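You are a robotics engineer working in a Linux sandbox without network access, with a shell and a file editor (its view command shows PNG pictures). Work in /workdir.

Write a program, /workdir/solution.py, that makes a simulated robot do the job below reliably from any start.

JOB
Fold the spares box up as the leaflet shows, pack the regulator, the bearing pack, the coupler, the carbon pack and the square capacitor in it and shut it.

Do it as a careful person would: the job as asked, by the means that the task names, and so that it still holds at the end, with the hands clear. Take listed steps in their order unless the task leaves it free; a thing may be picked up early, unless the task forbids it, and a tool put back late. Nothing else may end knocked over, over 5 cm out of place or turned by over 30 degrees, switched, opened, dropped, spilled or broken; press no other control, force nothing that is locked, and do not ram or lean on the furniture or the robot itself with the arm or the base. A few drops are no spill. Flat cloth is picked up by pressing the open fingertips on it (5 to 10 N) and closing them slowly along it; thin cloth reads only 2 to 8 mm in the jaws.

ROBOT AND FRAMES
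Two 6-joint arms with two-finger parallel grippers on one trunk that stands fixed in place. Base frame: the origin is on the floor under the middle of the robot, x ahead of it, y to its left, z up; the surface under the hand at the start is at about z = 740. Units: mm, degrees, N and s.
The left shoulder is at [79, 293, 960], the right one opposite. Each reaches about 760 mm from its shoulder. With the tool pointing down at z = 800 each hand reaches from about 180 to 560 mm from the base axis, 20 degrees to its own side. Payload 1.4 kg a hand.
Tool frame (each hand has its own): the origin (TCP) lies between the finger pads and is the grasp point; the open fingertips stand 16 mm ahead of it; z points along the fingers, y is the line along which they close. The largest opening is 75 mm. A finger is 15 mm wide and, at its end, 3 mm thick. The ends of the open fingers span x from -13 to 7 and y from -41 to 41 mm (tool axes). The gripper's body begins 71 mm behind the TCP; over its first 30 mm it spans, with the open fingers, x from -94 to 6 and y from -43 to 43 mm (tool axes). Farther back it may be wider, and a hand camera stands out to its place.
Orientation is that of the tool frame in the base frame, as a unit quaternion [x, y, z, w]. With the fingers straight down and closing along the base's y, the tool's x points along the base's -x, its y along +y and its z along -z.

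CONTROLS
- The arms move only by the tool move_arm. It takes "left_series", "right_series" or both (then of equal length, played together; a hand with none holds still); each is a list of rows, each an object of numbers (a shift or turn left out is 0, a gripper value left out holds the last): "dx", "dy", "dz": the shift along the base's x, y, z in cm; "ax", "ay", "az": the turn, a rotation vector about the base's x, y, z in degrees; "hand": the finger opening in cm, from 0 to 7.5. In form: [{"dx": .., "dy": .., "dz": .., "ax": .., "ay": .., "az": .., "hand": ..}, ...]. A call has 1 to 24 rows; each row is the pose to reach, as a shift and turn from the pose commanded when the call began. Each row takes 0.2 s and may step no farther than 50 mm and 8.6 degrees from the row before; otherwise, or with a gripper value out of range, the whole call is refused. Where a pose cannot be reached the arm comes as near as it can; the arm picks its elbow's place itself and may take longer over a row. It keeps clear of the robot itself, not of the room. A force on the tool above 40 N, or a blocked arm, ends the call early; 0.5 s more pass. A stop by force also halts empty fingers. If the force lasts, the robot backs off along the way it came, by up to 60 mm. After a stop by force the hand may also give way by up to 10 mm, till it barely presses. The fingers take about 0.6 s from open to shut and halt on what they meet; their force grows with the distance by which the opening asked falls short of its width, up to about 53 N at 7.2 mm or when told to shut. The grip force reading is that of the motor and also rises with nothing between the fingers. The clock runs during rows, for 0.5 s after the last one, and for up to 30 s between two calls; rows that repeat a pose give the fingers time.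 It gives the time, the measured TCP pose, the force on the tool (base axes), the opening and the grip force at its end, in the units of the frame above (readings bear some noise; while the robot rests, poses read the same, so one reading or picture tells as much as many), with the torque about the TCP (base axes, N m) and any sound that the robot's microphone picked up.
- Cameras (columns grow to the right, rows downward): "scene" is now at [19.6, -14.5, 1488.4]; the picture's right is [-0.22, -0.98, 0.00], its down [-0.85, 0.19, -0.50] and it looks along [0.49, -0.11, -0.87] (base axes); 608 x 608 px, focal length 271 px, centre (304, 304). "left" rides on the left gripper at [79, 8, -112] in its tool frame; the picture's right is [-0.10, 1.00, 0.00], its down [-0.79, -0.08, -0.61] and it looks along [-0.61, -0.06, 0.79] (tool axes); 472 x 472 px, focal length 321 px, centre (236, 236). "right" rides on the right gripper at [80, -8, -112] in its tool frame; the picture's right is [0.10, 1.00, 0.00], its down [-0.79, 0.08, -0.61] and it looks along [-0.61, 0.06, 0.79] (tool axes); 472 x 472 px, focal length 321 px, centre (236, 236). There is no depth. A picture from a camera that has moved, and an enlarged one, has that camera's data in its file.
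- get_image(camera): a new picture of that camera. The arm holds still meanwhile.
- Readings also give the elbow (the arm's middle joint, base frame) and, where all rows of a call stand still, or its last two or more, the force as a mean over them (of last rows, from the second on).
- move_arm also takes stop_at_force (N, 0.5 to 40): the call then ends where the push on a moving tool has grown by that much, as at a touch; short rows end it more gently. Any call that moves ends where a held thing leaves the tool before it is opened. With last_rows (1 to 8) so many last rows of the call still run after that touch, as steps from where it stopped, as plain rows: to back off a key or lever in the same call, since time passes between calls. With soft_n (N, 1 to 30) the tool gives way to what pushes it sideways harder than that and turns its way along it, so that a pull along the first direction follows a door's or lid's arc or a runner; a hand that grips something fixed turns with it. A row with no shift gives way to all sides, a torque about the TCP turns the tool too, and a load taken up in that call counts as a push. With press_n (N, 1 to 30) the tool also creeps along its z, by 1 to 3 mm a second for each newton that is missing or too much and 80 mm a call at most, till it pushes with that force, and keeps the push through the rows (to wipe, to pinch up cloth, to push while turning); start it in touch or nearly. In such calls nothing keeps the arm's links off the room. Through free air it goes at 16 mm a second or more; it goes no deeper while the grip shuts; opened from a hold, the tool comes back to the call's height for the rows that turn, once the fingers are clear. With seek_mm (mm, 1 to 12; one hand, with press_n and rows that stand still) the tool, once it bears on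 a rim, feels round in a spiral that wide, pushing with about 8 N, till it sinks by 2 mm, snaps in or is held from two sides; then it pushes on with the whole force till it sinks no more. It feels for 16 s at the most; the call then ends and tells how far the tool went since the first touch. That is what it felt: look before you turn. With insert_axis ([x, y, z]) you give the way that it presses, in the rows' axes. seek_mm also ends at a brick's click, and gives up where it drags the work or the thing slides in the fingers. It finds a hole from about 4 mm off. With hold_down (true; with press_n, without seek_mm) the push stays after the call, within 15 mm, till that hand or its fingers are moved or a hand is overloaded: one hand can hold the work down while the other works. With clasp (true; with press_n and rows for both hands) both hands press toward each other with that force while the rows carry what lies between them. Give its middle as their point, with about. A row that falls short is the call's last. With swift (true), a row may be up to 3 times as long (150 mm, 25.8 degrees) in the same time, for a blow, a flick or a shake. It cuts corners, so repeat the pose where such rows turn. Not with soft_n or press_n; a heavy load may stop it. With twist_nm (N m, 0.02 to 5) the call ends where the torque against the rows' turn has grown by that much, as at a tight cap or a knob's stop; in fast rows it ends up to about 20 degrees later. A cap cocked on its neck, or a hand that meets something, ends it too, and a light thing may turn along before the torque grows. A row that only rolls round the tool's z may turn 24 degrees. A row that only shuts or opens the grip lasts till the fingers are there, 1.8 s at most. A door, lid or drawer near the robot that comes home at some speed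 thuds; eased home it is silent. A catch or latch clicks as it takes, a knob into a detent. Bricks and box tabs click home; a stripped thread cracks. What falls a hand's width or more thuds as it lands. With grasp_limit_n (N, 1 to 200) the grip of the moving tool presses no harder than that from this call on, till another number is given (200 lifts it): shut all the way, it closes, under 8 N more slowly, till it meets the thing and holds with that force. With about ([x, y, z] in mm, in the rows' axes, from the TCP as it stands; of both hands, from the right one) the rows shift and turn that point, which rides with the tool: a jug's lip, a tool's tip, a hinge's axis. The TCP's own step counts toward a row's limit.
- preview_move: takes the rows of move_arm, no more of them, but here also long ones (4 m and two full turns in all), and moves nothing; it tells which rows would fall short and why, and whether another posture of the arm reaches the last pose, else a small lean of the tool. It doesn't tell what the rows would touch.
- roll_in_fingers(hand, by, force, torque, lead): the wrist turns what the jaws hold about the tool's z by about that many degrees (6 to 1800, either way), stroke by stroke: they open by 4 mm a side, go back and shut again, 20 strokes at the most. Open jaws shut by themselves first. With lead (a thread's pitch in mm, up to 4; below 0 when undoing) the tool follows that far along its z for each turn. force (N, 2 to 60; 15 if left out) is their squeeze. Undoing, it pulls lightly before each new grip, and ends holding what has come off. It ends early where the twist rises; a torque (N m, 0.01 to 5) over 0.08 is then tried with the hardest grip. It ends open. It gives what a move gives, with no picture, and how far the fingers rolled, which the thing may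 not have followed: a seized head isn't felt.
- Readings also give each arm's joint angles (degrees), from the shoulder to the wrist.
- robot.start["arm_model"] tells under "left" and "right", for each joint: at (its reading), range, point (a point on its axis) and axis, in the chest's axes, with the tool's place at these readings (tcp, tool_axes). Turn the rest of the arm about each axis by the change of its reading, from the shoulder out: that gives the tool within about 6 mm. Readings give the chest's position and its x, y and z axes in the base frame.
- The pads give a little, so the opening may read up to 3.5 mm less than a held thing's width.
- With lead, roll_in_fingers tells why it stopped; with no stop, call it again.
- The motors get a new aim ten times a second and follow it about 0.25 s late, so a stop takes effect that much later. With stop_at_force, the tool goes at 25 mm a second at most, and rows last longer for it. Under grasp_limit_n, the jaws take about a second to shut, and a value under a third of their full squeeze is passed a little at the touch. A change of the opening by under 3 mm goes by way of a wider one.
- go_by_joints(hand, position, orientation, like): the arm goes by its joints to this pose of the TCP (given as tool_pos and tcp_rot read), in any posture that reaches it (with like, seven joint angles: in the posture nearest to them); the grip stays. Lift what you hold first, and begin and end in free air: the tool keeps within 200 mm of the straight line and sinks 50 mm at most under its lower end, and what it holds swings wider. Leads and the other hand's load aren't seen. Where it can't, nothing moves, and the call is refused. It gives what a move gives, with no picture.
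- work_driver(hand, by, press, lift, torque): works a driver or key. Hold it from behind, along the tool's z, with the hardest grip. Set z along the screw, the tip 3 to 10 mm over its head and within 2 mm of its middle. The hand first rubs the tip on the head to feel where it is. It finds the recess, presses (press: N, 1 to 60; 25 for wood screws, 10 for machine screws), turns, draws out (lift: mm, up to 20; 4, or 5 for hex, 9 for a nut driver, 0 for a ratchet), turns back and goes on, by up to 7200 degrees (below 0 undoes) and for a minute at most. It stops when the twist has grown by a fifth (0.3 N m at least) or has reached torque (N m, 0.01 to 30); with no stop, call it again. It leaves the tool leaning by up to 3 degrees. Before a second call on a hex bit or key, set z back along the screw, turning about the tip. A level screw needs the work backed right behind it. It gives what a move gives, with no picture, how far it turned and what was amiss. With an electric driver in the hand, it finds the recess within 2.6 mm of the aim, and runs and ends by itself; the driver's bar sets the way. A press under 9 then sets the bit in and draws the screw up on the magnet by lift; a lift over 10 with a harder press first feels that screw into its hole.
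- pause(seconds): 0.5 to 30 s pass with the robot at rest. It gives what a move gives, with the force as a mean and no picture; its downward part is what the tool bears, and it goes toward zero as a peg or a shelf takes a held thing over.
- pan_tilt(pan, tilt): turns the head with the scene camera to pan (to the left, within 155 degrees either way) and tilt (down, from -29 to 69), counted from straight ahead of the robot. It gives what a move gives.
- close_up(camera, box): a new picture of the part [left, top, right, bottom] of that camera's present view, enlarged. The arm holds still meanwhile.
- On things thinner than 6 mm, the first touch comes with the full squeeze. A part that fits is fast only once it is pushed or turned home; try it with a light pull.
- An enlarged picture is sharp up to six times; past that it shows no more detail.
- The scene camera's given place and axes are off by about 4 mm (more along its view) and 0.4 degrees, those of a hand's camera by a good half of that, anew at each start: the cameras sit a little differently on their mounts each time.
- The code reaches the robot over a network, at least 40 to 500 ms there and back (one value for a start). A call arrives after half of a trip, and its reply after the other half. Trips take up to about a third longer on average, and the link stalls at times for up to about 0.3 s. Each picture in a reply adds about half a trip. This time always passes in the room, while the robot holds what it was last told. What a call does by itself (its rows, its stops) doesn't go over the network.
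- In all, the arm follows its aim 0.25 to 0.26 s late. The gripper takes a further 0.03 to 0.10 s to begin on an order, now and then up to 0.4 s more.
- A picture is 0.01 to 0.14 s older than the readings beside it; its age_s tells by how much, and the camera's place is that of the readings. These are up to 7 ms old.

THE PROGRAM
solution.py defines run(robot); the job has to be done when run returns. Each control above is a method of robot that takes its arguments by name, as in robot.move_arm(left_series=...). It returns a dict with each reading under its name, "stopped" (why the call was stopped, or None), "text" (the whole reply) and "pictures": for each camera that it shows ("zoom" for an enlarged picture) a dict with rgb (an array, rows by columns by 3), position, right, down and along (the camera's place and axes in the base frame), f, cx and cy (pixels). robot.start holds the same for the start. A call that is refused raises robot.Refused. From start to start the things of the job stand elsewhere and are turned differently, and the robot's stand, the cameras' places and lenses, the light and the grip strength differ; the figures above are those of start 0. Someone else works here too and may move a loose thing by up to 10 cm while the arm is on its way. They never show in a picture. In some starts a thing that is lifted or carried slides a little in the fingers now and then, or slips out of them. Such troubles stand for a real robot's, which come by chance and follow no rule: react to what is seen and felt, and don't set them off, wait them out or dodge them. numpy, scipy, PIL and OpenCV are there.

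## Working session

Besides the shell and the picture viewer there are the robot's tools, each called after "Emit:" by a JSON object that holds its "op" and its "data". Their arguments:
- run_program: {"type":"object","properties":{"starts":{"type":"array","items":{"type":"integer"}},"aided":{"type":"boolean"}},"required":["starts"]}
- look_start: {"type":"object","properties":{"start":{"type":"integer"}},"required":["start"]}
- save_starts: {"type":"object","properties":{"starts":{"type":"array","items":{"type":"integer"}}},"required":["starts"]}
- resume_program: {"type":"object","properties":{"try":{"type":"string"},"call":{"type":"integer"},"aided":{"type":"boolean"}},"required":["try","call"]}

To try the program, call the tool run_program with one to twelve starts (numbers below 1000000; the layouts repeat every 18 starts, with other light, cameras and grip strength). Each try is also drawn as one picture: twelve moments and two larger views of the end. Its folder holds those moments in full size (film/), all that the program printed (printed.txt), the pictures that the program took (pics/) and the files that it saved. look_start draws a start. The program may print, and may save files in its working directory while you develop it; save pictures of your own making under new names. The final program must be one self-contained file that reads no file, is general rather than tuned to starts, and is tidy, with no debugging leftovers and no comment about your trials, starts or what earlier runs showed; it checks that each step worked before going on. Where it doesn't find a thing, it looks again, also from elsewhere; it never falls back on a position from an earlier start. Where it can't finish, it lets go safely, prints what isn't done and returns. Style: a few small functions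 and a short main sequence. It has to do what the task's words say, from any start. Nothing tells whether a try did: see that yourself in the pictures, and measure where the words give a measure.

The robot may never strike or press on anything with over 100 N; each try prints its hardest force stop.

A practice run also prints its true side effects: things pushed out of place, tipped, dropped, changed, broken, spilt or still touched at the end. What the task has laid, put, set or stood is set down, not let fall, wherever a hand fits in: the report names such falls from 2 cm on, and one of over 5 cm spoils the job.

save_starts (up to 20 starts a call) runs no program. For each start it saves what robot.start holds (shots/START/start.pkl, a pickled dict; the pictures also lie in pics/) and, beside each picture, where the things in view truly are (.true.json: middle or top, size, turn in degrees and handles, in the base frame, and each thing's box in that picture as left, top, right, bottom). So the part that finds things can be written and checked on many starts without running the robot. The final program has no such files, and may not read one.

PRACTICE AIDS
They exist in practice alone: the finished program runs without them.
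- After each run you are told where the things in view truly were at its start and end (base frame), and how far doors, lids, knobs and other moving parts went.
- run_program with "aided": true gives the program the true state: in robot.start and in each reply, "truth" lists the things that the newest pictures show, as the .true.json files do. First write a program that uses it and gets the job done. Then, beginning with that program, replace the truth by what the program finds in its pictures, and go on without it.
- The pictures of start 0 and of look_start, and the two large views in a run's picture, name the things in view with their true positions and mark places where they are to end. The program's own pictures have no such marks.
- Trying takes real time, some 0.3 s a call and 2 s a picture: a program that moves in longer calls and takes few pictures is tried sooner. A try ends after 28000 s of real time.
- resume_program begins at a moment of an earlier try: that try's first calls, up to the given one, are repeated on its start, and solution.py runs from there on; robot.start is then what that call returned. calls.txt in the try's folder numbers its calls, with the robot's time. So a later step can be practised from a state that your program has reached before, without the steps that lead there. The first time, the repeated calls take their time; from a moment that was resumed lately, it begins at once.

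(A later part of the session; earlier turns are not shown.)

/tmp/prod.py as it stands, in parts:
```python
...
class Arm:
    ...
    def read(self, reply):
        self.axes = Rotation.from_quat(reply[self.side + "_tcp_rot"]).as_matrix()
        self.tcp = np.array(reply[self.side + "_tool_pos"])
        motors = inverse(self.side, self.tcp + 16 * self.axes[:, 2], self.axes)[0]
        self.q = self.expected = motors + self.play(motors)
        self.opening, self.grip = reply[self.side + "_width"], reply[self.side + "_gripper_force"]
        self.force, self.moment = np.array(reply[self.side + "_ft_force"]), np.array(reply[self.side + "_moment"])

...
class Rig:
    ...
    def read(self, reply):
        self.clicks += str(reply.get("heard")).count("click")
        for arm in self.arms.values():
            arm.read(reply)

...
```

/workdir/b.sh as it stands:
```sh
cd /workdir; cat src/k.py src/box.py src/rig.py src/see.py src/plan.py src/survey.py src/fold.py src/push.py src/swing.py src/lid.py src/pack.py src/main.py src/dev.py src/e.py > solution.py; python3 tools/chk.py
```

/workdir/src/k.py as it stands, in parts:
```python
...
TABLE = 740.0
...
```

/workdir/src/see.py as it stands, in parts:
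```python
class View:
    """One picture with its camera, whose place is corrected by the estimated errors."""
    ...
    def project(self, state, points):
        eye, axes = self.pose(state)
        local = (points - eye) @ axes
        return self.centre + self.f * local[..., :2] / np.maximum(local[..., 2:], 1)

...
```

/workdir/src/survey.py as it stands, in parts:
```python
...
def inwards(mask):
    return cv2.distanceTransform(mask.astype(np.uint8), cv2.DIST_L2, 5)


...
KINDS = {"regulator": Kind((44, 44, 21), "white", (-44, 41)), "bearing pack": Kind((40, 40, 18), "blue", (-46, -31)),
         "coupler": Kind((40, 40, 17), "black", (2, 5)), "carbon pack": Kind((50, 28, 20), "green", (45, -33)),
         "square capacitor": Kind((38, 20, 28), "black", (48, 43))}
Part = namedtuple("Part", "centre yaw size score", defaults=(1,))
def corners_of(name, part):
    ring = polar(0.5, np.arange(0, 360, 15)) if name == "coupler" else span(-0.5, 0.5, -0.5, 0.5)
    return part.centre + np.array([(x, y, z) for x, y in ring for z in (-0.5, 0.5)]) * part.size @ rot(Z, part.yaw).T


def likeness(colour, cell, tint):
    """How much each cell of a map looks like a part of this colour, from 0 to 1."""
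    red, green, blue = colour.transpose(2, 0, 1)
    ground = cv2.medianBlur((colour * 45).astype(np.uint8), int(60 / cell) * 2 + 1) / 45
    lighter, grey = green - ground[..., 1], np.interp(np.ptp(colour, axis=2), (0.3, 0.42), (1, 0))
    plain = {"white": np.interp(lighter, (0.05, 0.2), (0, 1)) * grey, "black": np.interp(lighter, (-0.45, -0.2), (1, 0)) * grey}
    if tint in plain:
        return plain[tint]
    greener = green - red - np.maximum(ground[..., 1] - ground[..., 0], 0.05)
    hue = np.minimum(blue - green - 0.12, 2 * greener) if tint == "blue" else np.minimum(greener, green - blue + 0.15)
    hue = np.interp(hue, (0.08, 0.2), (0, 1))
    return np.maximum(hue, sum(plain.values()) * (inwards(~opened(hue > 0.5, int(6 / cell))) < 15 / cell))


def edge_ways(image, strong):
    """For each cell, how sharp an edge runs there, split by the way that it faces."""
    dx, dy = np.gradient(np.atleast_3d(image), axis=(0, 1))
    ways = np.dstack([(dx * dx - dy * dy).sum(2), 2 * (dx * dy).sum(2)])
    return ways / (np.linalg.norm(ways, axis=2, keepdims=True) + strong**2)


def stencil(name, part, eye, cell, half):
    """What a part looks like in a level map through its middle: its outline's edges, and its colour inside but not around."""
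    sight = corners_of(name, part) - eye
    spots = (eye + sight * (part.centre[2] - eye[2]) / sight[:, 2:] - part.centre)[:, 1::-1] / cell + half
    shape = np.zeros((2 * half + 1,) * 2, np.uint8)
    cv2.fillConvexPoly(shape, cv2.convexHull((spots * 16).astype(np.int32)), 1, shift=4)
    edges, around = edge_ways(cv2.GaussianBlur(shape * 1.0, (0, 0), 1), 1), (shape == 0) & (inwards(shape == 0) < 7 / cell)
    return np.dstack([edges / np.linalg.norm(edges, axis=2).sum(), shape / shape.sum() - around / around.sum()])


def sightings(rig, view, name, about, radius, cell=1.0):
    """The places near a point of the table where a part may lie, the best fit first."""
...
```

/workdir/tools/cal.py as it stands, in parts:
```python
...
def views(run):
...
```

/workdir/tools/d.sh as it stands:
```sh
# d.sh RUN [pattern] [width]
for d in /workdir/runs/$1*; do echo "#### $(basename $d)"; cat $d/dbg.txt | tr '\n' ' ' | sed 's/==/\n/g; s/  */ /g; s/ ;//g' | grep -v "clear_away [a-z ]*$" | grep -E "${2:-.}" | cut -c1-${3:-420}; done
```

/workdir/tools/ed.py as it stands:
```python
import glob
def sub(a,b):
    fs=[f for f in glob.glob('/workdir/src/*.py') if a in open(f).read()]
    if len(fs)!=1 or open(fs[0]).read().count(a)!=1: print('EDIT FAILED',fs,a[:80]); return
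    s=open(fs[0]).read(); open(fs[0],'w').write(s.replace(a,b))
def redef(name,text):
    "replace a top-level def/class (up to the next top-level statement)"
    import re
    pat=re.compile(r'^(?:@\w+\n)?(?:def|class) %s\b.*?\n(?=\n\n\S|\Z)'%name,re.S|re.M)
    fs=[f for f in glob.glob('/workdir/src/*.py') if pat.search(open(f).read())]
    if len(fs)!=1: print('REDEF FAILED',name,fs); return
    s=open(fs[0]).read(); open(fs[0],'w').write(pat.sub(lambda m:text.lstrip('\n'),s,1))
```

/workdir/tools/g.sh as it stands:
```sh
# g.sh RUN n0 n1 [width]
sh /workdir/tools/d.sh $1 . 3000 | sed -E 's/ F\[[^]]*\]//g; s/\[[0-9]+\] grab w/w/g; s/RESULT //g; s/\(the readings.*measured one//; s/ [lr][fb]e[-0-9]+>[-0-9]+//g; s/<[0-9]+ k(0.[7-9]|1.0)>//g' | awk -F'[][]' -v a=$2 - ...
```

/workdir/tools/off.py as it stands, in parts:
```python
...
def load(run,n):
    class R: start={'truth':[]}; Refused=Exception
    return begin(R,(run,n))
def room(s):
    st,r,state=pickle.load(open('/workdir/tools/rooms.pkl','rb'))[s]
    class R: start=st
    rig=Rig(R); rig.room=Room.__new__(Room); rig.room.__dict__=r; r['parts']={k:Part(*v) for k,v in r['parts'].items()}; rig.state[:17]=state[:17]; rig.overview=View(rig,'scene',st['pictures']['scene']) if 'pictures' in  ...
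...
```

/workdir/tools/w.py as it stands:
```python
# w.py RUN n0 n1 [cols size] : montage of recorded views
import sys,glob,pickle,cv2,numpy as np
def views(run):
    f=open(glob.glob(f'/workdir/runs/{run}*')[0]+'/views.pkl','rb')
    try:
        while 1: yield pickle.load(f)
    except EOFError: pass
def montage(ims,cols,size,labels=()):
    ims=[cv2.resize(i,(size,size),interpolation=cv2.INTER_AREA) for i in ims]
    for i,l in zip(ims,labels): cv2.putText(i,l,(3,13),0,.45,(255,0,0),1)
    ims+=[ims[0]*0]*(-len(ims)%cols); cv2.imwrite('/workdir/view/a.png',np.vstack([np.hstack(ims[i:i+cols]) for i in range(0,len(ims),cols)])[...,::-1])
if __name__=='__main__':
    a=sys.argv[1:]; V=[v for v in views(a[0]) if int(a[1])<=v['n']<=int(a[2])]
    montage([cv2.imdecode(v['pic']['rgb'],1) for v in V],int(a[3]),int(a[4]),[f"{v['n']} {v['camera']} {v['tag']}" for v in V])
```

```bash
cd /workdir; sh tools/g.sh 091_start32 40 100 330; sh tools/g.sh 091_start32 259 290 330; sh tools/g.sh 091_start33 833 880 330;  sh tools/g.sh 091_start35 825 860 330; python3 tools/w.py 091_start32 43 70 5 260
```

```text
 [42] clear_away bearing pack plan l20 le=30 tu=270 tw=0 ti=0 sh=0 | l11 le=30 ti=0 tu=180 go=0 h0.31 [-13 1 9]; h0.37 [-2 -1 5]; h0.32 [-12 -1 13]; h0.41 [ 0 -1 5]; h0.32 [-17 0 9]; the bearing pack has moved bea 0.68 [ 0 -4 -1]; 
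 [56] clear_away bearing pack plan l20 le=30 tu=270 tw=0 ti=0 sh=0 | l11 le=30 ti=0 tu=180 go=0 h0.30 [-13 -1 13]; h0.41 [ 1 -1 5]; h0.31 [-12 0 13]; h0.42 [-1 0 5]; h0.32 [-14 0 13]; the bearing pack has moved bea 0.68 [ 0 -4 -1]; 
 [70] clear_away bearing pack plan l20 le=30 tu=270 tw=0 ti=0 sh=0 | l11 le=30 ti=0 tu=180 go=0 the bearing pack is not under the hand bea 0.68 [ 0 -4 -1]; 
 [76] clear_away bearing pack plan l20 le=30 tu=270 tw=0 ti=0 sh=0 | l11 le=30 ti=0 tu=180 go=0 h0.30 [-13 0 13]; h0.42 [ 1 -1 5]; h0.32 [-13 0 13]; h0.42 [-1 0 5]; h0.32 [-13 0 13]; the bearing pack has moved bea 0.68 [ 0 -4 -1]; 
 [90] clear_away bearing pack plan l20 le=30 tu=270 tw=0 ti=0 sh=0 | l11 le=30 ti=0 tu=180 go=0 h0.31 [-15 0 5]; h0.38 [-2 0 5]; h0.31 [-1 1 17]; the bearing pack has moved bea 0.68 [ 0 -4 -1]; 
 [100] clear_away bearing pack plan l20 le=30 tu=270 tw=0 ti=0 sh=0 | l11 le=30 ti=0 tu=180 go=0 the bearing pack is not under the hand bea 0.68 [ 0 -4 -1]; the bearing pack could not be moved ATTEMPT Trouble('the bearing pack could not be moved') [('attempt', 1912), ('clear_table', 1849), ('handle', 1844)] [107] box [300, -248,
 [259] clear_away regulator plan r20 le=30 tu=0 tw=0 ti=0 sh=0 | r20 le=30 ti=0 tu=240 go=2 h0.46 [18 -3 1]; h0.51 [ 6 -5 -3]; h0.47 [21 -1 1]; h0.51 [ 4 -7 -3]; h0.47 [20 -2 1]; the regulator has moved reg 0.68 [ 0 -5 1]; 
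 [277] clear_away regulator plan r20 le=30 tu=0 tw=0 ti=0 sh=0 | r20 le=30 ti=0 tu=240 go=2 h0.47 [18 -3 1]; h0.53 [ 6 -4 1]; h0.48 [22 -1 1]; h0.51 [ 7 -4 1]; h0.49 [18 -3 1]; the regulator has moved reg 0.68 [ 0 -5 1]; 
 [833] pack regulator [834] box [406, -89, 34] plan l14 le=48 tu=270 tw=0 ti=20 sh=10 | l16 le=48 ti=20 tu=195 go=9 h0.39 [22 -2 -1]; h0.44 [-2 8 3]; h0.40 [25 -1 -1]; h0.55 [ 1 6 -1]; h0.39 [24 -2 -1]; the regulator has moved reg 0.64 [-4 7 -1]; 
 [852] pack regulator [853] box [406, -89, 34] plan l16 le=48 tu=270 tw=0 ti=20 sh=5 | l16 le=48 ti=20 tu=195 go=9 h0.40 [23 -2 -1]; h0.44 [-4 9 3]; h0.39 [23 0 -1]; h0.43 [-4 7 -1]; h0.39 [25 -3 -1]; the regulator has moved reg 0.64 [-4 7 -1]; 
 [871] pack regulator [872] box [406, -89, 34] plan l16 le=48 tu=270 tw=0 ti=20 sh=5 | l16 le=48 ti=20 tu=195 go=9 h0.40 [22 -2 -1]; h0.45 [-4 10 -1]; h0.40 [24 -1 -1]; h0.57 [-1 8 -1]; h0.39 [25 -2 -1]; the regulator has moved reg 0.64 [-4 7 -1]; 
 [825] pack regulator [826] box [434, -16, 143] plan r7 le=55 tu=0 tw=-16 ti=20 sh=10 | r20 le=55 ti=20 tu=300 go=9 h0.48 [19 4 6]; h0.44 [29 22 18]; the regulator has moved reg 0.59 [12 -2 -2]; 
 [838] pack regulator [839] box [434, -16, 143] plan r-1 le=55 tu=0 tw=-8 ti=20 sh=10 | r20 le=55 ti=20 tu=270 go=9 h0.46 [16 0 -2]; h0.45 [28 22 30]; the regulator has moved reg 0.59 [12 -2 -2]; 
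 [851] pack regulator [852] box [434, -16, 143] plan r-1 le=55 tu=0 tw=-8 ti=20 sh=10 | r20 le=55 ti=20 tu=270 go=11 h0.45 [16 1 -2]; h0.45 [28 22 26]; the regulator has moved reg 0.59 [12 -2 2]; 
```

View /workdir/view/a.png

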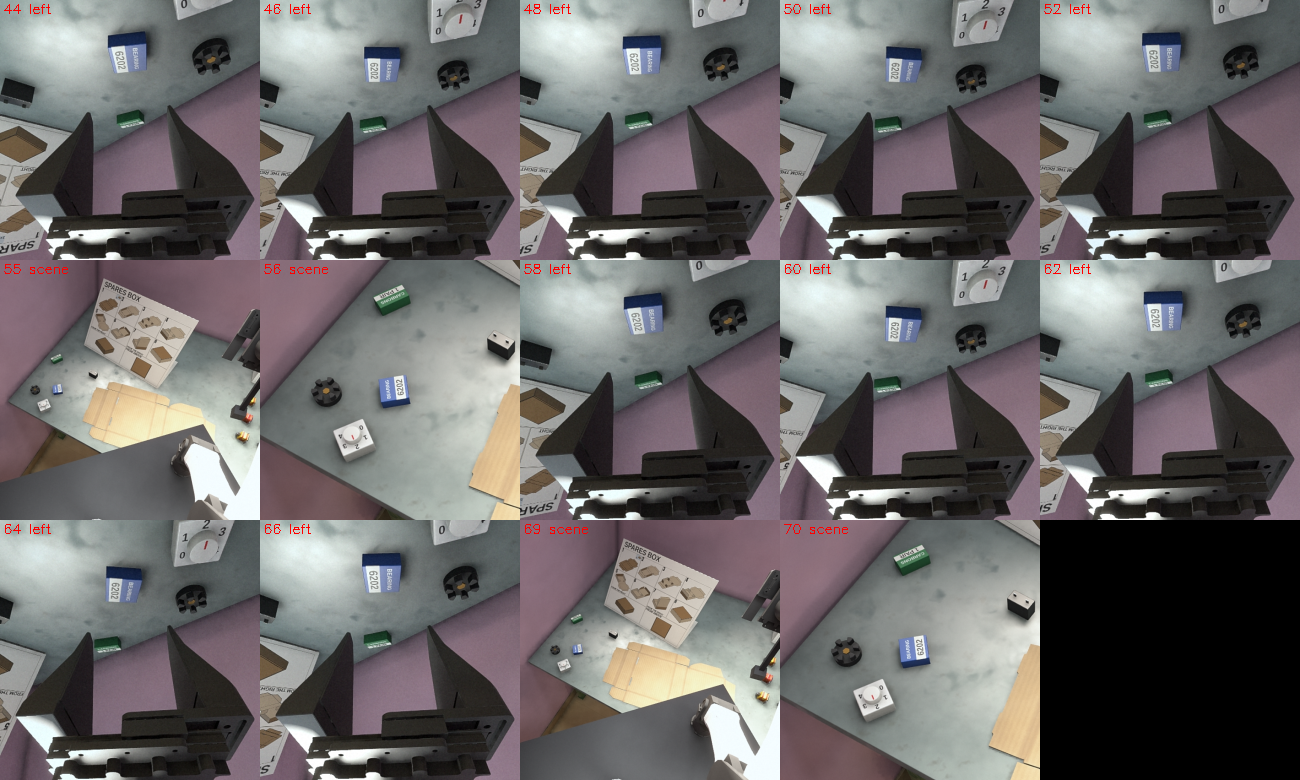

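```bash
cd /workdir; for s in 32 33 35 34; do head -c 700 runs/091_start$s/dbg.txt | head -1; echo; done; cat > /tmp/t5.py <<'E'
exec(open('/workdir/tools/off.py').read())
sys.path.insert(0,'/workdir/tools'); from w import views,montage
def view_of(rig,V):
    rig.state=V['state']
    for h,(q,o) in V['arms'].items():
        a=rig.arms[h]; a.q=q; a.opening=o; a.camera_shift=V['shift'][h]
    return V
ims=[];L=[]
import json
for run,name,ns in (('091_start32','bearing pack',(44,46)),('091_start32','regulator',(261,263)),('091_start33','regulator',(836,838)),('091_start35','regulator',(828,830))):
    rig=load(run,42 if '33' not in run else 41); log={d['n']:d for d in map(json.loads,open(f'/workdir/runs/{run}/log.jsonl'))}
    for V in views(run):
        if V['n'] in ns:
            for a in rig.arms.values(): a.read(log[V['n']-1])
            view_of(rig,V); v=View(rig,V['camera'],dict(V['pic'],rgb=cv2.imdecode(V['pic']['rgb'],1))); im=v.rgb.copy()
            t=V['truth'][name]; size=KINDS[name].size; part=Part(np.array([*t['centre'][:2],TABLE+size[2]/2]),t['yaw'],size)
            rig.room.parts={}; f=sightings(rig,v,name,part.centre,45)[0]
            for p,c in((part,(255,0,0)),(f,(0,255,0))): cv2.polylines(im,[cv2.convexHull(v.project(rig.state,corners_of(name,p)).astype(np.int32))],True,c)
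            ims.append(im[:250,110:360]); L.append(f"{run[-2:]} {V['n']} age{V['pic'].get('age_s')} {log[V['n']].get('clock')}")
montage(ims,4,300,L)
E
OMP_NUM_THREADS=1 python3 /tmp/t5.py
```

```text
squ 0.59 [-14 257 -10]; car 0.77 [-1 -9 -2]; cou 0.72 [ 1 -8  2]; bea 0.68 [-1 -8 -1]; reg 0.68 [ 0 -8  1]; [-0.3  0.6  0.1 -4.5  1.5  1.5] [-13.6  -1.1  -0.   -0.1  -0.8  -0. ] [ 0.8  1.8 -0.1] ; [-0.1  0.7  0.6  4.2  1.4 -0.5] [17.  -1.4 -0.4  0.  -0.9 -0. ] [ 0.9 -0.1 -2.2] ; 

squ 0.84 [4 7 0]; car 0.82 [0 8 0]; cou 0.69 [ 4  6 36]; bea 0.76 [1 6 3]; reg 0.66 [ 2  8 -1]; <27 k0.1 > [-0.   1.   0.6  2.9 -2.5  3.4] [ 6.9 -0.6 -0.6  0.2 -0.9  0. ] [-1.7 -1.3  1.2] ; [ 0.2  0.6  0.3  0.8 -0.3  1.1] [ 2.3  1.4  0.2  0.  -0.9  0. ] [ 3.5 -0.6 -0.9] ; 

squ 0.66 [ 4 -4  1]; car 0.73 [ 6 -4  1]; cou 0.71 [ 7 -5 43]; bea 0.81 [ 4 -4  2]; reg 0.61 [ 4 -4  2]; [-0.1  0.8  0.3  1.8 -2.  -1.6] [11.2 -3.  -1.   0.  -0.9  0. ] [ 1.8 -0.5 -2.8] ; [-0.   0.4  0.1 -3.4  0.6 -0.8] [-8.2  0.3  0.3  0.  -0.9 -0. ] [-0.5 -0.5 -1.1] ; 

squ 0.82 [ 8 -4 -2]; car 0.68 [ 8 -2 -1]; cou 0.70 [  9  -4 -22]; bea 0.79 [ 8 -3  1]; reg 0.63 [ 7 -3 -3]; [-0.1  0.6  0.3 -2.5  0.9  1.9] [ 0.3 -0.5 -0.3  0.  -0.9 -0. ] [-1.6 -1.3 -0.4] ; [-0.   0.5  0.1 -1.4  0.9 -0.5] [ 1.8 -1.2  0.5  0.1 -0.9 -0. ] [ 3.   1.3 -0.2] ; 
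```

View /workdir/view/a.png

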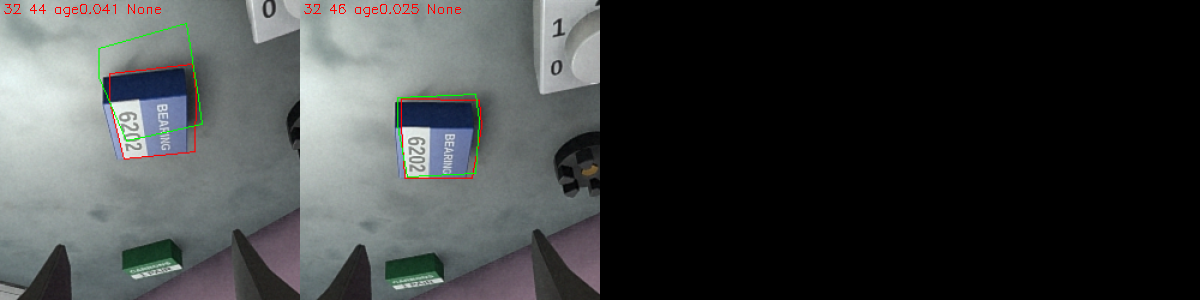

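```bash
cd /workdir; cat > tools/mkset.py <<'E'
# mkset.py RUNPREFIX... : collect views of parts (hand views in pack/clear, survey zooms) into tools/set_<run>.pkl
exec(open('/workdir/tools/off.py').read())
sys.path.insert(0,'/workdir/tools'); from w import views
import json
for pre in sys.argv[1:]:
  for d in sorted(glob.glob(f'/workdir/runs/{pre}*')):
    run=os.path.basename(d); log={}; last=None; calls={}
    for l in open(d+'/log.jsonl'):
        x=json.loads(l); calls[x['n']]=x['call']
        if 'left_tool_pos' in x: last={k:v for k,v in x.items() if k[:4] in('left','righ')}
        log[x['n']]=last
    out=[]
    for V in views(run):
        if (V['camera']!='scene' and V['way'] in('pack','clear_away') and not V['tag']) or (V['camera']=='scene' and not V['way'] and calls[V['n']]=='close_up'):
            out.append(dict(V,read=log[V['n']]))
    pickle.dump(out,open(f'/workdir/tools/set_{run}.pkl','wb')); print(run,len(out),end='; ')
E
cat > tools/pset.py <<'E'
exec(open('/workdir/tools/off.py').read())
sys.path.insert(0,'/workdir/tools'); from w import montage
def first_mark(run):
    f=open(f'/workdir/runs/{run}/marks.pkl','rb')
    while 1:
        m=pickle.load(f)
        if len(m[1]['parts'])==5: return m[0]
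def cases(pat='',kind='hand'):
    for f in sorted(glob.glob(f'/workdir/tools/set_*{pat}*.pkl')):
        run=f[19:-4]; rig=load(run,first_mark(run))
        for V in pickle.load(open(f,'rb')):
            if (V['camera']=='scene')==(kind=='hand'): continue
            rig.state=V['state']; rig.room.parts={k:Part(*v) for k,v in V['parts'].items()}
            for h,(q,o) in V['arms'].items(): a=rig.arms[h]; a.read(V['read']); a.q=q; a.opening=o; a.camera_shift=V['shift'][h]
            T={n:Part(np.array([*t['centre'][:2],TABLE+KINDS[n].size[2]/2]),t['yaw'],KINDS[n].size) for n,t in V['truth'].items() if n in KINDS}
            if kind=='hand':
                tool=rig.tool(V['camera']); foot=tool.tip+40*tool.axes[:,2]
                T={n:p for n,p in T.items() if np.linalg.norm((p.centre-foot)[:2])<32 and V['truth'][n]['centre'][2]<765 and tool.tip[2]>800}
                if len(T)!=1: continue
            yield run,V['n'],rig,View(rig,V['camera'],dict(V['pic'],rgb=cv2.imdecode(V['pic']['rgb'],1))),T
def drawn(v,rig,name,ps,half=110):
    im=v.rgb.copy()
    for p,c in zip(ps,((255,0,0),(0,255,0))):
        if p: cv2.polylines(im,[cv2.convexHull(v.project(rig.state,corners_of(name,p)).astype(np.int32))],True,c)
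    return cv2.getRectSubPix(im,(2*half,2*half),tuple(map(float,v.project(rig.state,ps[0].centre))))
E
cat > tools/ptest.py <<'E'
exec(open('/workdir/tools/pset.py').read())
if len(sys.argv)>2: exec(open(sys.argv[2]).read())
R=[];ims=[];L=[]; seen={}; t0=time.time()
for run,n,rig,v,T in cases(sys.argv[1]):
    (name,t),=T.items(); key=(run,name,*t.centre.round()); seen[key]=seen.get(key,0)+1
    if seen[key]>2: continue
    f=(sightings(rig,v,name,t.centre,45) or [None])[0]; per=90 if t.size[0]==t.size[1] else 180
    e=np.linalg.norm(f.centre-t.centre) if f else 99; a=abs((f.yaw-t.yaw+per/2)%per-per/2)*(name!='coupler') if f else 0
    R.append((name,e,a,f.score if f else 0))
    if e>14 or a>9 or R[-1][3]<.36: ims.append((e+a,drawn(v,rig,name,(t,f)),f"{run[-2:]} {n} e{e:.0f} a{a:.0f} s{R[-1][3]:.2f}"))
for name in KINDS:
    r=np.array([x[1:] for x in R if x[0]==name]); print(name,len(r),'err',np.quantile(r[:,0],(.5,.9,.97,1)),'yaw',np.quantile(r[:,1],(.5,.9,.97,1)),'score',100*np.quantile(r[:,2],(0,.03,.1,.5)))
print(len(ims),'bad',time.time()-t0); ims=sorted(ims,key=lambda i:-i[0])[:28]
if ims: montage([i[1] for i in ims],7,185,[i[2] for i in ims])
E
export OMP_NUM_THREADS=1; python3 tools/mkset.py 086 091 && python3 tools/ptest.py start
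```

```text
086_start18 46; 086_start19 38; 086_start20 24; 086_start21 36; 086_start23 49; 086_start30 54; 091_start22 47; 091_start24 51; 091_start25 74; 091_start26 46; 091_start27 72; 091_start28 51; 091_start29 47; 091_start31 49; 091_start32 117; 091_start33 125; 091_start34 44; 091_start35 79; regulator 82 err [ 7.6 24.9 29.5 61.3] yaw [ 1.   2.   5.1 38. ] score [24.  37.1 41.6 59.7]
bearing pack 80 err [ 6.3 14.1 23.5 28.9] yaw [1. 2. 5. 9.] score [28.1 37.8 62.2 73.9]
coupler 77 err [ 7.2 11.8 14.7 19. ] yaw [0. 0. 0. 0.] score [34.1 55.3 57.2 62.9]
carbon pack 76 err [ 6.6 19.8 28.5 99. ] yaw [ 1.   3.   5.8 19. ] score [ 0.  36.8 43.2 67.5]
square capacitor 72 err [ 6.3 48.9 58.6 99. ] yaw [ 1.   6.  79.5 86. ] score [ 0.  43.9 49.3 70.8]
53 bad 108.15983176231384
```

View /workdir/view/a.png

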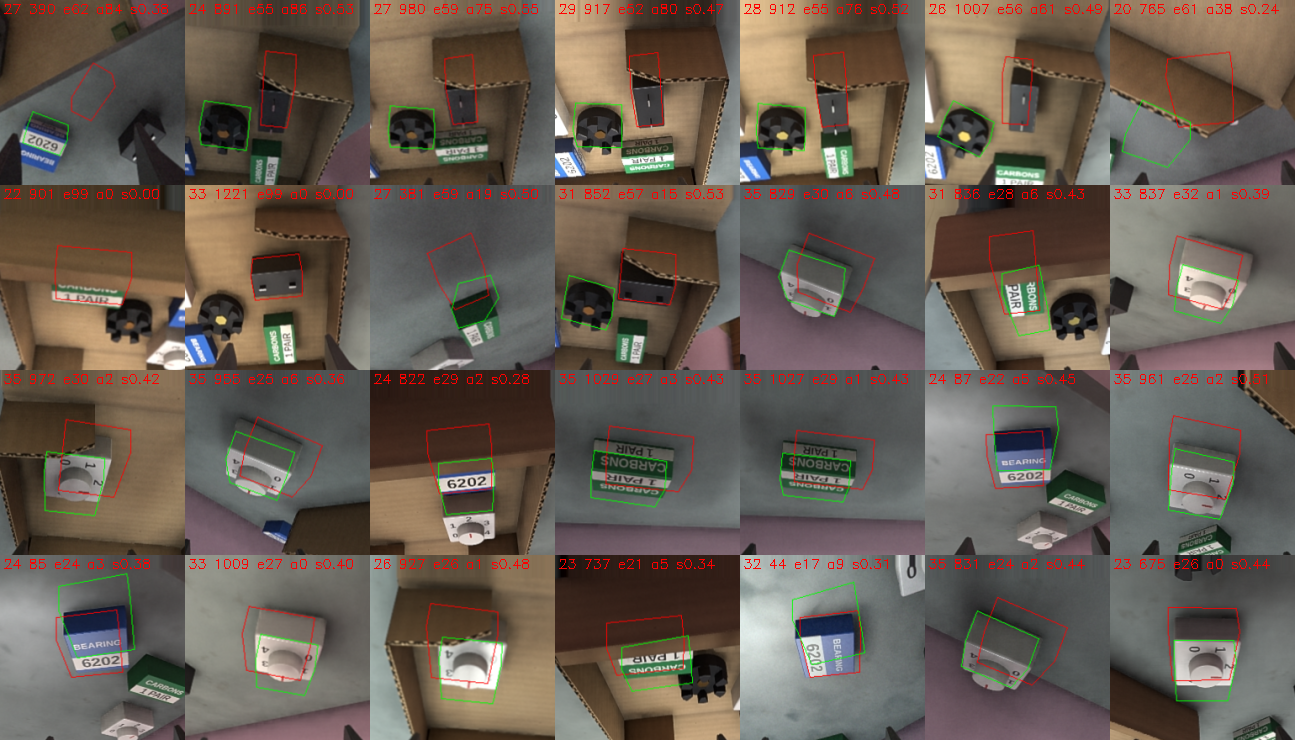

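```bash
cd /workdir; cat > /tmp/e8.py <<'E'
exec(open('/workdir/tools/ed.py').read())
redef('stencil','''
def stencil(name, part, eye, cell, half):
    """What a part looks like in a level map through its middle: the edges of its outline and top, and its colour inside but not around."""
    sight = corners_of(name, part) - eye
    spots = (eye + sight * (part.centre[2] - eye[2]) / sight[:, 2:] - part.centre)[:, 1::-1] / cell + half
    shape, top = (cv2.fillConvexPoly(np.zeros((2 * half + 1,) * 2), cv2.convexHull(np.int32(corners * 16)), 1, shift=4)
                  for corners in (spots, spots[1::2]))
    edges, around = edge_ways(cv2.GaussianBlur(np.dstack([shape, top]), (0, 0), 1), 0.3), (shape == 0) & (inwards(shape == 0) < 7 / cell)
    return np.dstack([edges / np.linalg.norm(edges, axis=2).sum(), shape / shape.sum() - around / around.sum()])
''')
sub("np.minimum(blue - green - 0.12, 2 * greener) if","np.minimum(blue - green - 0.12, blue - red - 0.15) if")
E
python3 /tmp/e8.py; sh b.sh; sed -i 's/^    if seen\[key\]>2: continue/    if seen[key]>2 or card_hits(rig.state,v.pose(rig.state)[0],corners_of(name,t)+5*Z).min()<1 or (run[-2:],n) in (("27",390),("27",381)): continue/' tools/ptest.py;  OMP_NUM_THREADS=1 python3 tools/ptest.py start
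```

```text
regulator 70 err [ 7.1 20.2 25.6 32.2] yaw [1. 2. 3. 6.] score [30.  33.4 41.4 58.1]
bearing pack 76 err [ 6.3 12.  14.1 25.9] yaw [1. 2. 3. 5.] score [36.5 48.7 64.3 74. ]
coupler 77 err [ 6.1 11.1 15.3 19. ] yaw [0. 0. 0. 0.] score [32.5 47.9 50.2 55.1]
carbon pack 69 err [ 7.  14.  22.3 28.6] yaw [1. 3. 3. 4.] score [41.8 42.9 46.8 67.3]
square capacitor 60 err [ 5.4 12.2 14.4 99. ] yaw [1.  3.  3.2 6. ] score [ 0.  46.7 54.6 70.6]
26 bad 105.29118633270264
```

```bash
cd /workdir; cat tools/p.py | head -12; for a in "22 925" "24 894" "25 978" "26 1010" "27 982" "28 914" "29 919" "31 855" "33 1229" "34 834" "35 1086"; do set -- $a; echo -n "$1 "; python3 tools/p.py 091_start$1 $2 $2 | tail -1; done;  sh tools/g.sh 091_start22 925 925 2000; sh tools/g.sh 091_start29 919 919 2000;  sh tools/g.sh 091_start33 1229 1229 2000; sh tools/g.sh 091_start24 894 894 2000; sh tools/g.sh 091_start27 982 982 2000
```

```text
# p.py RUN n0 n1 : parts in the box's frame whenever they change
import json,sys,glob,numpy as np
T={};last={}
for l in open(glob.glob('/workdir/runs/%s*'%sys.argv[1])[0]+'/log.jsonl'):
    d=json.loads(l)
    F={t['name']:t for t in d.get('truth',[])}; T.update(F)
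    if not int(sys.argv[2])<=d['n']<=int(sys.argv[3]) or 'spares box' not in T: continue
    b=T['spares box']; a=np.radians(b['yaw']); R=np.array([[np.cos(a),np.sin(a)],[-np.sin(a),np.cos(a)]]); o=[]
    for k in('spares box','regulator','bearing pack','coupler','carbon pack','square capacitor'):
        if k not in F or 'spares box' not in F: continue
        t=F[k]; v=np.r_[R@(np.array(t['centre'][:2])-b['centre'][:2]),t['centre'][2]-740,(t['yaw']-b['yaw']+180)%360-180,t.get('tilt',0)] if t is not b else np.r_[b['centre'][:2],b['centre'][2]-740,b['yaw'],b.get('tilt',0)]
        if t is not b and np.abs(v[:2]).max()>150: v=np.r_[t['centre'][:2],t['centre'][2]-740,t['yaw'],t.get('tilt',0)]
22 925 None clos spa[356 -165 1 6 0] reg[-51 39 19 -98 0] bea[-48 -23 12 1 0] cou[3 8 13 0 0] car[41 -37 13 -180 0] squ[46 47 20 0 0]
24 894 None clos spa[404 -28 1 164 0] reg[-43 27 19 -180 0] bea[-45 -39 12 -180 0] cou[10 5 13 -95 0] car[47 -38 13 90 0] squ[49 46 20 90 0]
25 978 None clos spa[520 -61 1 105 0] reg[-42 48 19 89 0] bea[-46 -27 12 89 0] cou[3 5 13 -10 0] car[43 -27 13 90 0] squ[47 47 20 -179 0]
26 1010 None clos spa[437 -83 1 44 0] reg[-47 44 19 179 0] bea[-46 -26 12 90 0] cou[-4 6 13 -166 0] car[46 -33 13 1 0] squ[44 45 20 -89 0]
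27 982 None clos spa[465 43 1 127 0] reg[-46 47 19 -89 0] bea[-70 -38 12 90 0] cou[3 2 13 -126 0] car[45 -27 13 -180 0] squ[50 43 20 -90 0]
28 914 None clos spa[397 -123 1 34 0] reg[-46 43 19 90 0] bea[-45 -31 12 -89 0] cou[3 9 13 -149 0] car[48 -31 13 -90 0] squ[50 41 20 -90 0]
29 919 None clos spa[361 -164 1 6 0] reg[-43 41 19 -91 0] bea[-48 -29 12 90 0] cou[2 6 13 -145 0] car[40 -34 13 -179 0] squ[47 44 20 -90 0]
31 855 None clos spa[378 -57 1 175 0] reg[-43 30 19 -88 0] bea[-43 -31 12 89 0] cou[9 6 13 109 0] car[48 -39 13 91 0] squ[51 47 20 0 0]
33 1229 None clos spa[407 -90 1 35 0] reg[-47 46 19 178 0] bea[-46 -29 12 -88 0] cou[-8 3 13 -29 0] car[44 -30 13 91 0] squ[47 43 20 0 0]
34 834 None clos spa[389 -99 1 33 0] reg[-43 44 19 -89 0] bea[-45 -24 12 0 0] cou[-3 3 13 2 0] car[45 -26 13 -90 0] squ[50 46 20 90 0]
35 1086 None clos spa[429 -11 1 143 0] reg[-45 41 19 -93 0] bea[-42 -27 12 -2 0] cou[6 10 13 -63 0] car[42 -31 13 179 0] squ[53 43 20 0 0]
 [925] shut lid plan l15 al=0 fl=0 sk=0 | r20 al=0 fl=180 sk=0 | r15 al=-40 fl=180 sk=0 | l17 al=0 fl=0 sk=0 le=24 [931] lid w0 g42 at[ -5 268 31] dp[-5 3 -2] box [356, -166, 6] wt=83 [933] lid w0 g42 at[ -3 50 148] dp[-3 2 -4] box [356, -166, 6] l=18 [934] lid w24 g1 at[ 2 -78 48] dp[ 2 -2 -1] box [357, -169, 6] iw=96 [935] lid w0 g42 at[-4 18 91] dp[-4 -2 0] box [357, -167, 6] bw=90 l=56 [936] lid w24 g0 at[ 0 -120 151] dp[0 2 0] box [357, -167, 6] lbe=90 rbe=90 [943] tuck w72 g0 at[ 42 -37 92] dp[2 4 0] box [357, -167, 6] bw=89 l=67 lf=74 [944] tuck w62 g1 at[ 44 -21 88] dp[4 7 0] box [358, -156, 6] bw=85 l=74 lf=88 [945] tuck w62 g1 at[ 43 -24 75] dp[ 3 8 -1] box [358, -156, 6] l=79 lf=90 [946] tuck w62 g4 at[ 43 -25 71] dp[3 9 8] box [358, -156, 6] bw=86 [947] tuck w75 g1 at[ 44 -28 68] dp[ 4 13 7] box [358, -156, 6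] lf=89 [948] tuck w75 g1 at[ 45 -28 70] dp[ 5 14 12] box [358, -156, 6] [949] tuck w74 g0 at[ 45 -27 73] dp[ 5 14 20] box [358, -156, 6] <957 k0.6 bw81>64 l45>25 lf73>81 rlw97>124> [957] box [358, -158, 6] bw=81 iw=94 lbe=89 l=45 lf=73 rbe=89 wt=85 
 [919] shut lid plan l17 al=0 fl=0 sk=10 | r20 al=0 fl=180 sk=0 | r8 al=-40 fl=180 sk=0 | l17 al=0 fl=0 sk=0 le=24 [925] lid w0 g38 at[ -3 266 37] dp[-3 1 1] box [361, -164, 6] ls=90 wt=84 [927] lid w0 g39 at[ -2 48 150] dp[-2 1 -2] box [360, -165, 6] l=20 [928] lid w24 g0 at[ 2 -78 47] dp[ 2 -2 -2] box [362, -167, 5] iw=95 [929] lid w0 g39 at[-4 19 96] dp[-4 -1 3] box [362, -165, 5] l=54 [930] lid w24 g0 at[ 1 -118 153] dp[1 3 1] box [362, -165, 5] bw=90 lbe=90 rbe=90 [937] tuck w72 g1 at[ 41 -37 92] dp[ 1 4 -1] box [362, -165, 5] bw=87 l=69 lf=72 [938] tuck w62 g1 at[ 41 -22 89] dp[1 6 1] box [361, -154, 6] bw=85 l=73 lf=81 [939] tuck w62 g1 at[ 41 -25 75] dp[1 7 0] box [361, -154, 6] bw=86 l=79 [940] tuck w63 g4 at[ 41 -27 72] dp[ 1 7 10] box [361, -154, 6] [941] tuck w75 g0 at[ 42 -31 67] dp[2 9 6] box [361, -154, 6] l=81 lf=72 rlw=97 [942] tuck w75 g0 at[ 42 -37 56] dp[ 2 5 -1] box [361, -154, 6] bw=90 l=86 lf=39 [943] tuck w75 g0 at[ 42 -36 56] dp[2 6 4] box [361, -154, 6] l=88 lf=19 <951 k0.6 bw81>69 l60>29 lf29>59 rlw97>125> [951] box [361, -154, 6] bw=81 lbe=89 l=60 lf=29 rbe=89 
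 [1229] shut lid [1239] box [403, -103, 7] plan l16 al=0 fl=0 sk=-10 | r9 al=0 fl=180 sk=0 | r15 al=-40 fl=180 sk=-10 | l15 al=-40 fl=0 sk=0 le=24 [1245] lid w0 g40 at[ -2 263 36] dp[-2 -2 1] box [403, -104, 6] iw=96 [1247] lid w0 g40 at[ -1 47 153] dp[-1 0 1] box [403, -104, 6] l=20 [1248] lid w24 g1 at[ 0 -76 49] dp[ 0 -1 0] box [405, -106, 7] iw=95 [1249] lid w0 g40 at[ 0 18 97] dp[ 0 -2 4] box [405, -104, 7] l=54 [1250] lid w24 g0 at[ 1 -118 153] dp[1 4 2] box [405, -104, 7] bw=90 lbe=90 rbe=90 [1257] tuck w72 g0 at[ 41 -37 95] dp[1 5 2] box [405, -104, 7] bw=88 l=67 lf=76 [1258] tuck w62 g0 at[ 41 -17 94] dp[ 1 12 5] box [402, -91, 8] bw=85 l=71 lf=88 [1259] tuck w62 g1 at[ 40 -21 78] dp[ 0 11 1] box [402, -90, 8] bw=86 l=79 lf=88 [1260] tuck w62 g1 at[ 40 -23 74] dp[ 0 11 11] box [403, -90, 8] [1261] tuck w75 g1 at[ 41 -27 70] dp[ 1 14 8] box [403, -90, 8] bw=87 lf=79 [1262] tuck w75 g0 at[ 40 -33 58] dp[0 8 0] box [402, -91, 8] bw=90 l=85 lf=44 [1263] tuck w75 g0 at[ 40 -33 57] dp[0 9 4] box [402, -91, 8] l=87 lf=24 <1271 k0.7 bw81>50 lf32>59 rlw97>125 llw95>81> [1271] box [402, -91, 7] bw=81 l=53 lf=32 
 [894] shut lid plan r5 al=0 fl=180 sk=10 | l16 al=0 fl=0 sk=-20 | l16 al=-40 fl=0 sk=-10 | r18 al=0 fl=180 sk=0 le=16 [900] lid w0 g38 at[ 3 264 41] dp[3 1 2] box [404, -27, 164] iw=94 [902] lid w0 g38 at[ -1 47 155] dp[-1 -1 3] box [404, -27, 164] l=19 [903] lid w24 g1 at[ 2 -77 51] dp[ 2 -1 0] box [408, -24, 165] iw=93 l=18 [904] lid w0 g38 at[ 1 17 95] dp[ 1 -2 2] box [408, -25, 165] l=56 [905] lid w24 g0 at[ -4 -116 155] dp[-4 5 2] box [408, -25, 165] bw=90 lbe=90 rbe=90 lid: the right arm was stopped: stopped in row 21 (right hand): the force on the tool passed its limit at 40 N  <918 k0.9 llw92>106> [918] box [414, 0, 166] bw=56 lbe=87 l=38 rbe=87 
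 [982] shut lid [992] box [429, 35, 172] plan r17 al=0 fl=180 sk=-10 | l5 al=0 fl=0 sk=-20 | l16 al=-40 fl=0 sk=-10 | r17 al=40 fl=180 sk=0 le=16 [998] lid w0 g35 at[ 3 263 43] dp[3 1 0] box [429, 35, 172] iw=97 [1000] lid w0 g36 at[ 1 48 152] dp[1 0 0] box [429, 35, 172] l=19 [1001] lid w25 g1 at[ 0 -77 50] dp[ 0 -1 -1] box [433, 39, 171] iw=96 l=18 [1002] lid w0 g35 at[ 1 18 95] dp[ 1 -2 2] box [432, 37, 171] bw=90 l=55 [1003] lid w24 g0 at[ -2 -115 156] dp[-3 7 2] box [432, 37, 171] lbe=90 [1010] tuck w72 g0 at[ 41 -36 94] dp[1 5 1] box [432, 36, 171] bw=88 l=67 [1011] tuck w62 g0 at[ 41 -21 93] dp[1 7 4] box [431, 29, 171] bw=85 l=72 lf=96 [1012] tuck w62 g1 at[ 44 -24 78] dp[3 8 1] box [431, 28, 171] bw=86 l=78 [1013] tuck w62 g1 at[ 44 -25 66] dp[3 8 2] box [431, 28, 171] l=83 [1014] tuck w75 g0 at[ 41 -36 60] dp[ 1 4 -1] box [431, 30, 170] bw=89 lf=95 [1015] tuck w75 g0 at[ 40 -37 61] dp[0 5 3] box [431, 30, 170] l=85 lf=93 [1016] tuck w75 g0 at[ 40 -35 63] dp[ 0 7 10] box [431, 30, 170] bw=87 l=87 lf=91 <1024 k0.9 lf91>78 rlw93>105> [1024] box [431, 30, 170] llw=103 
```

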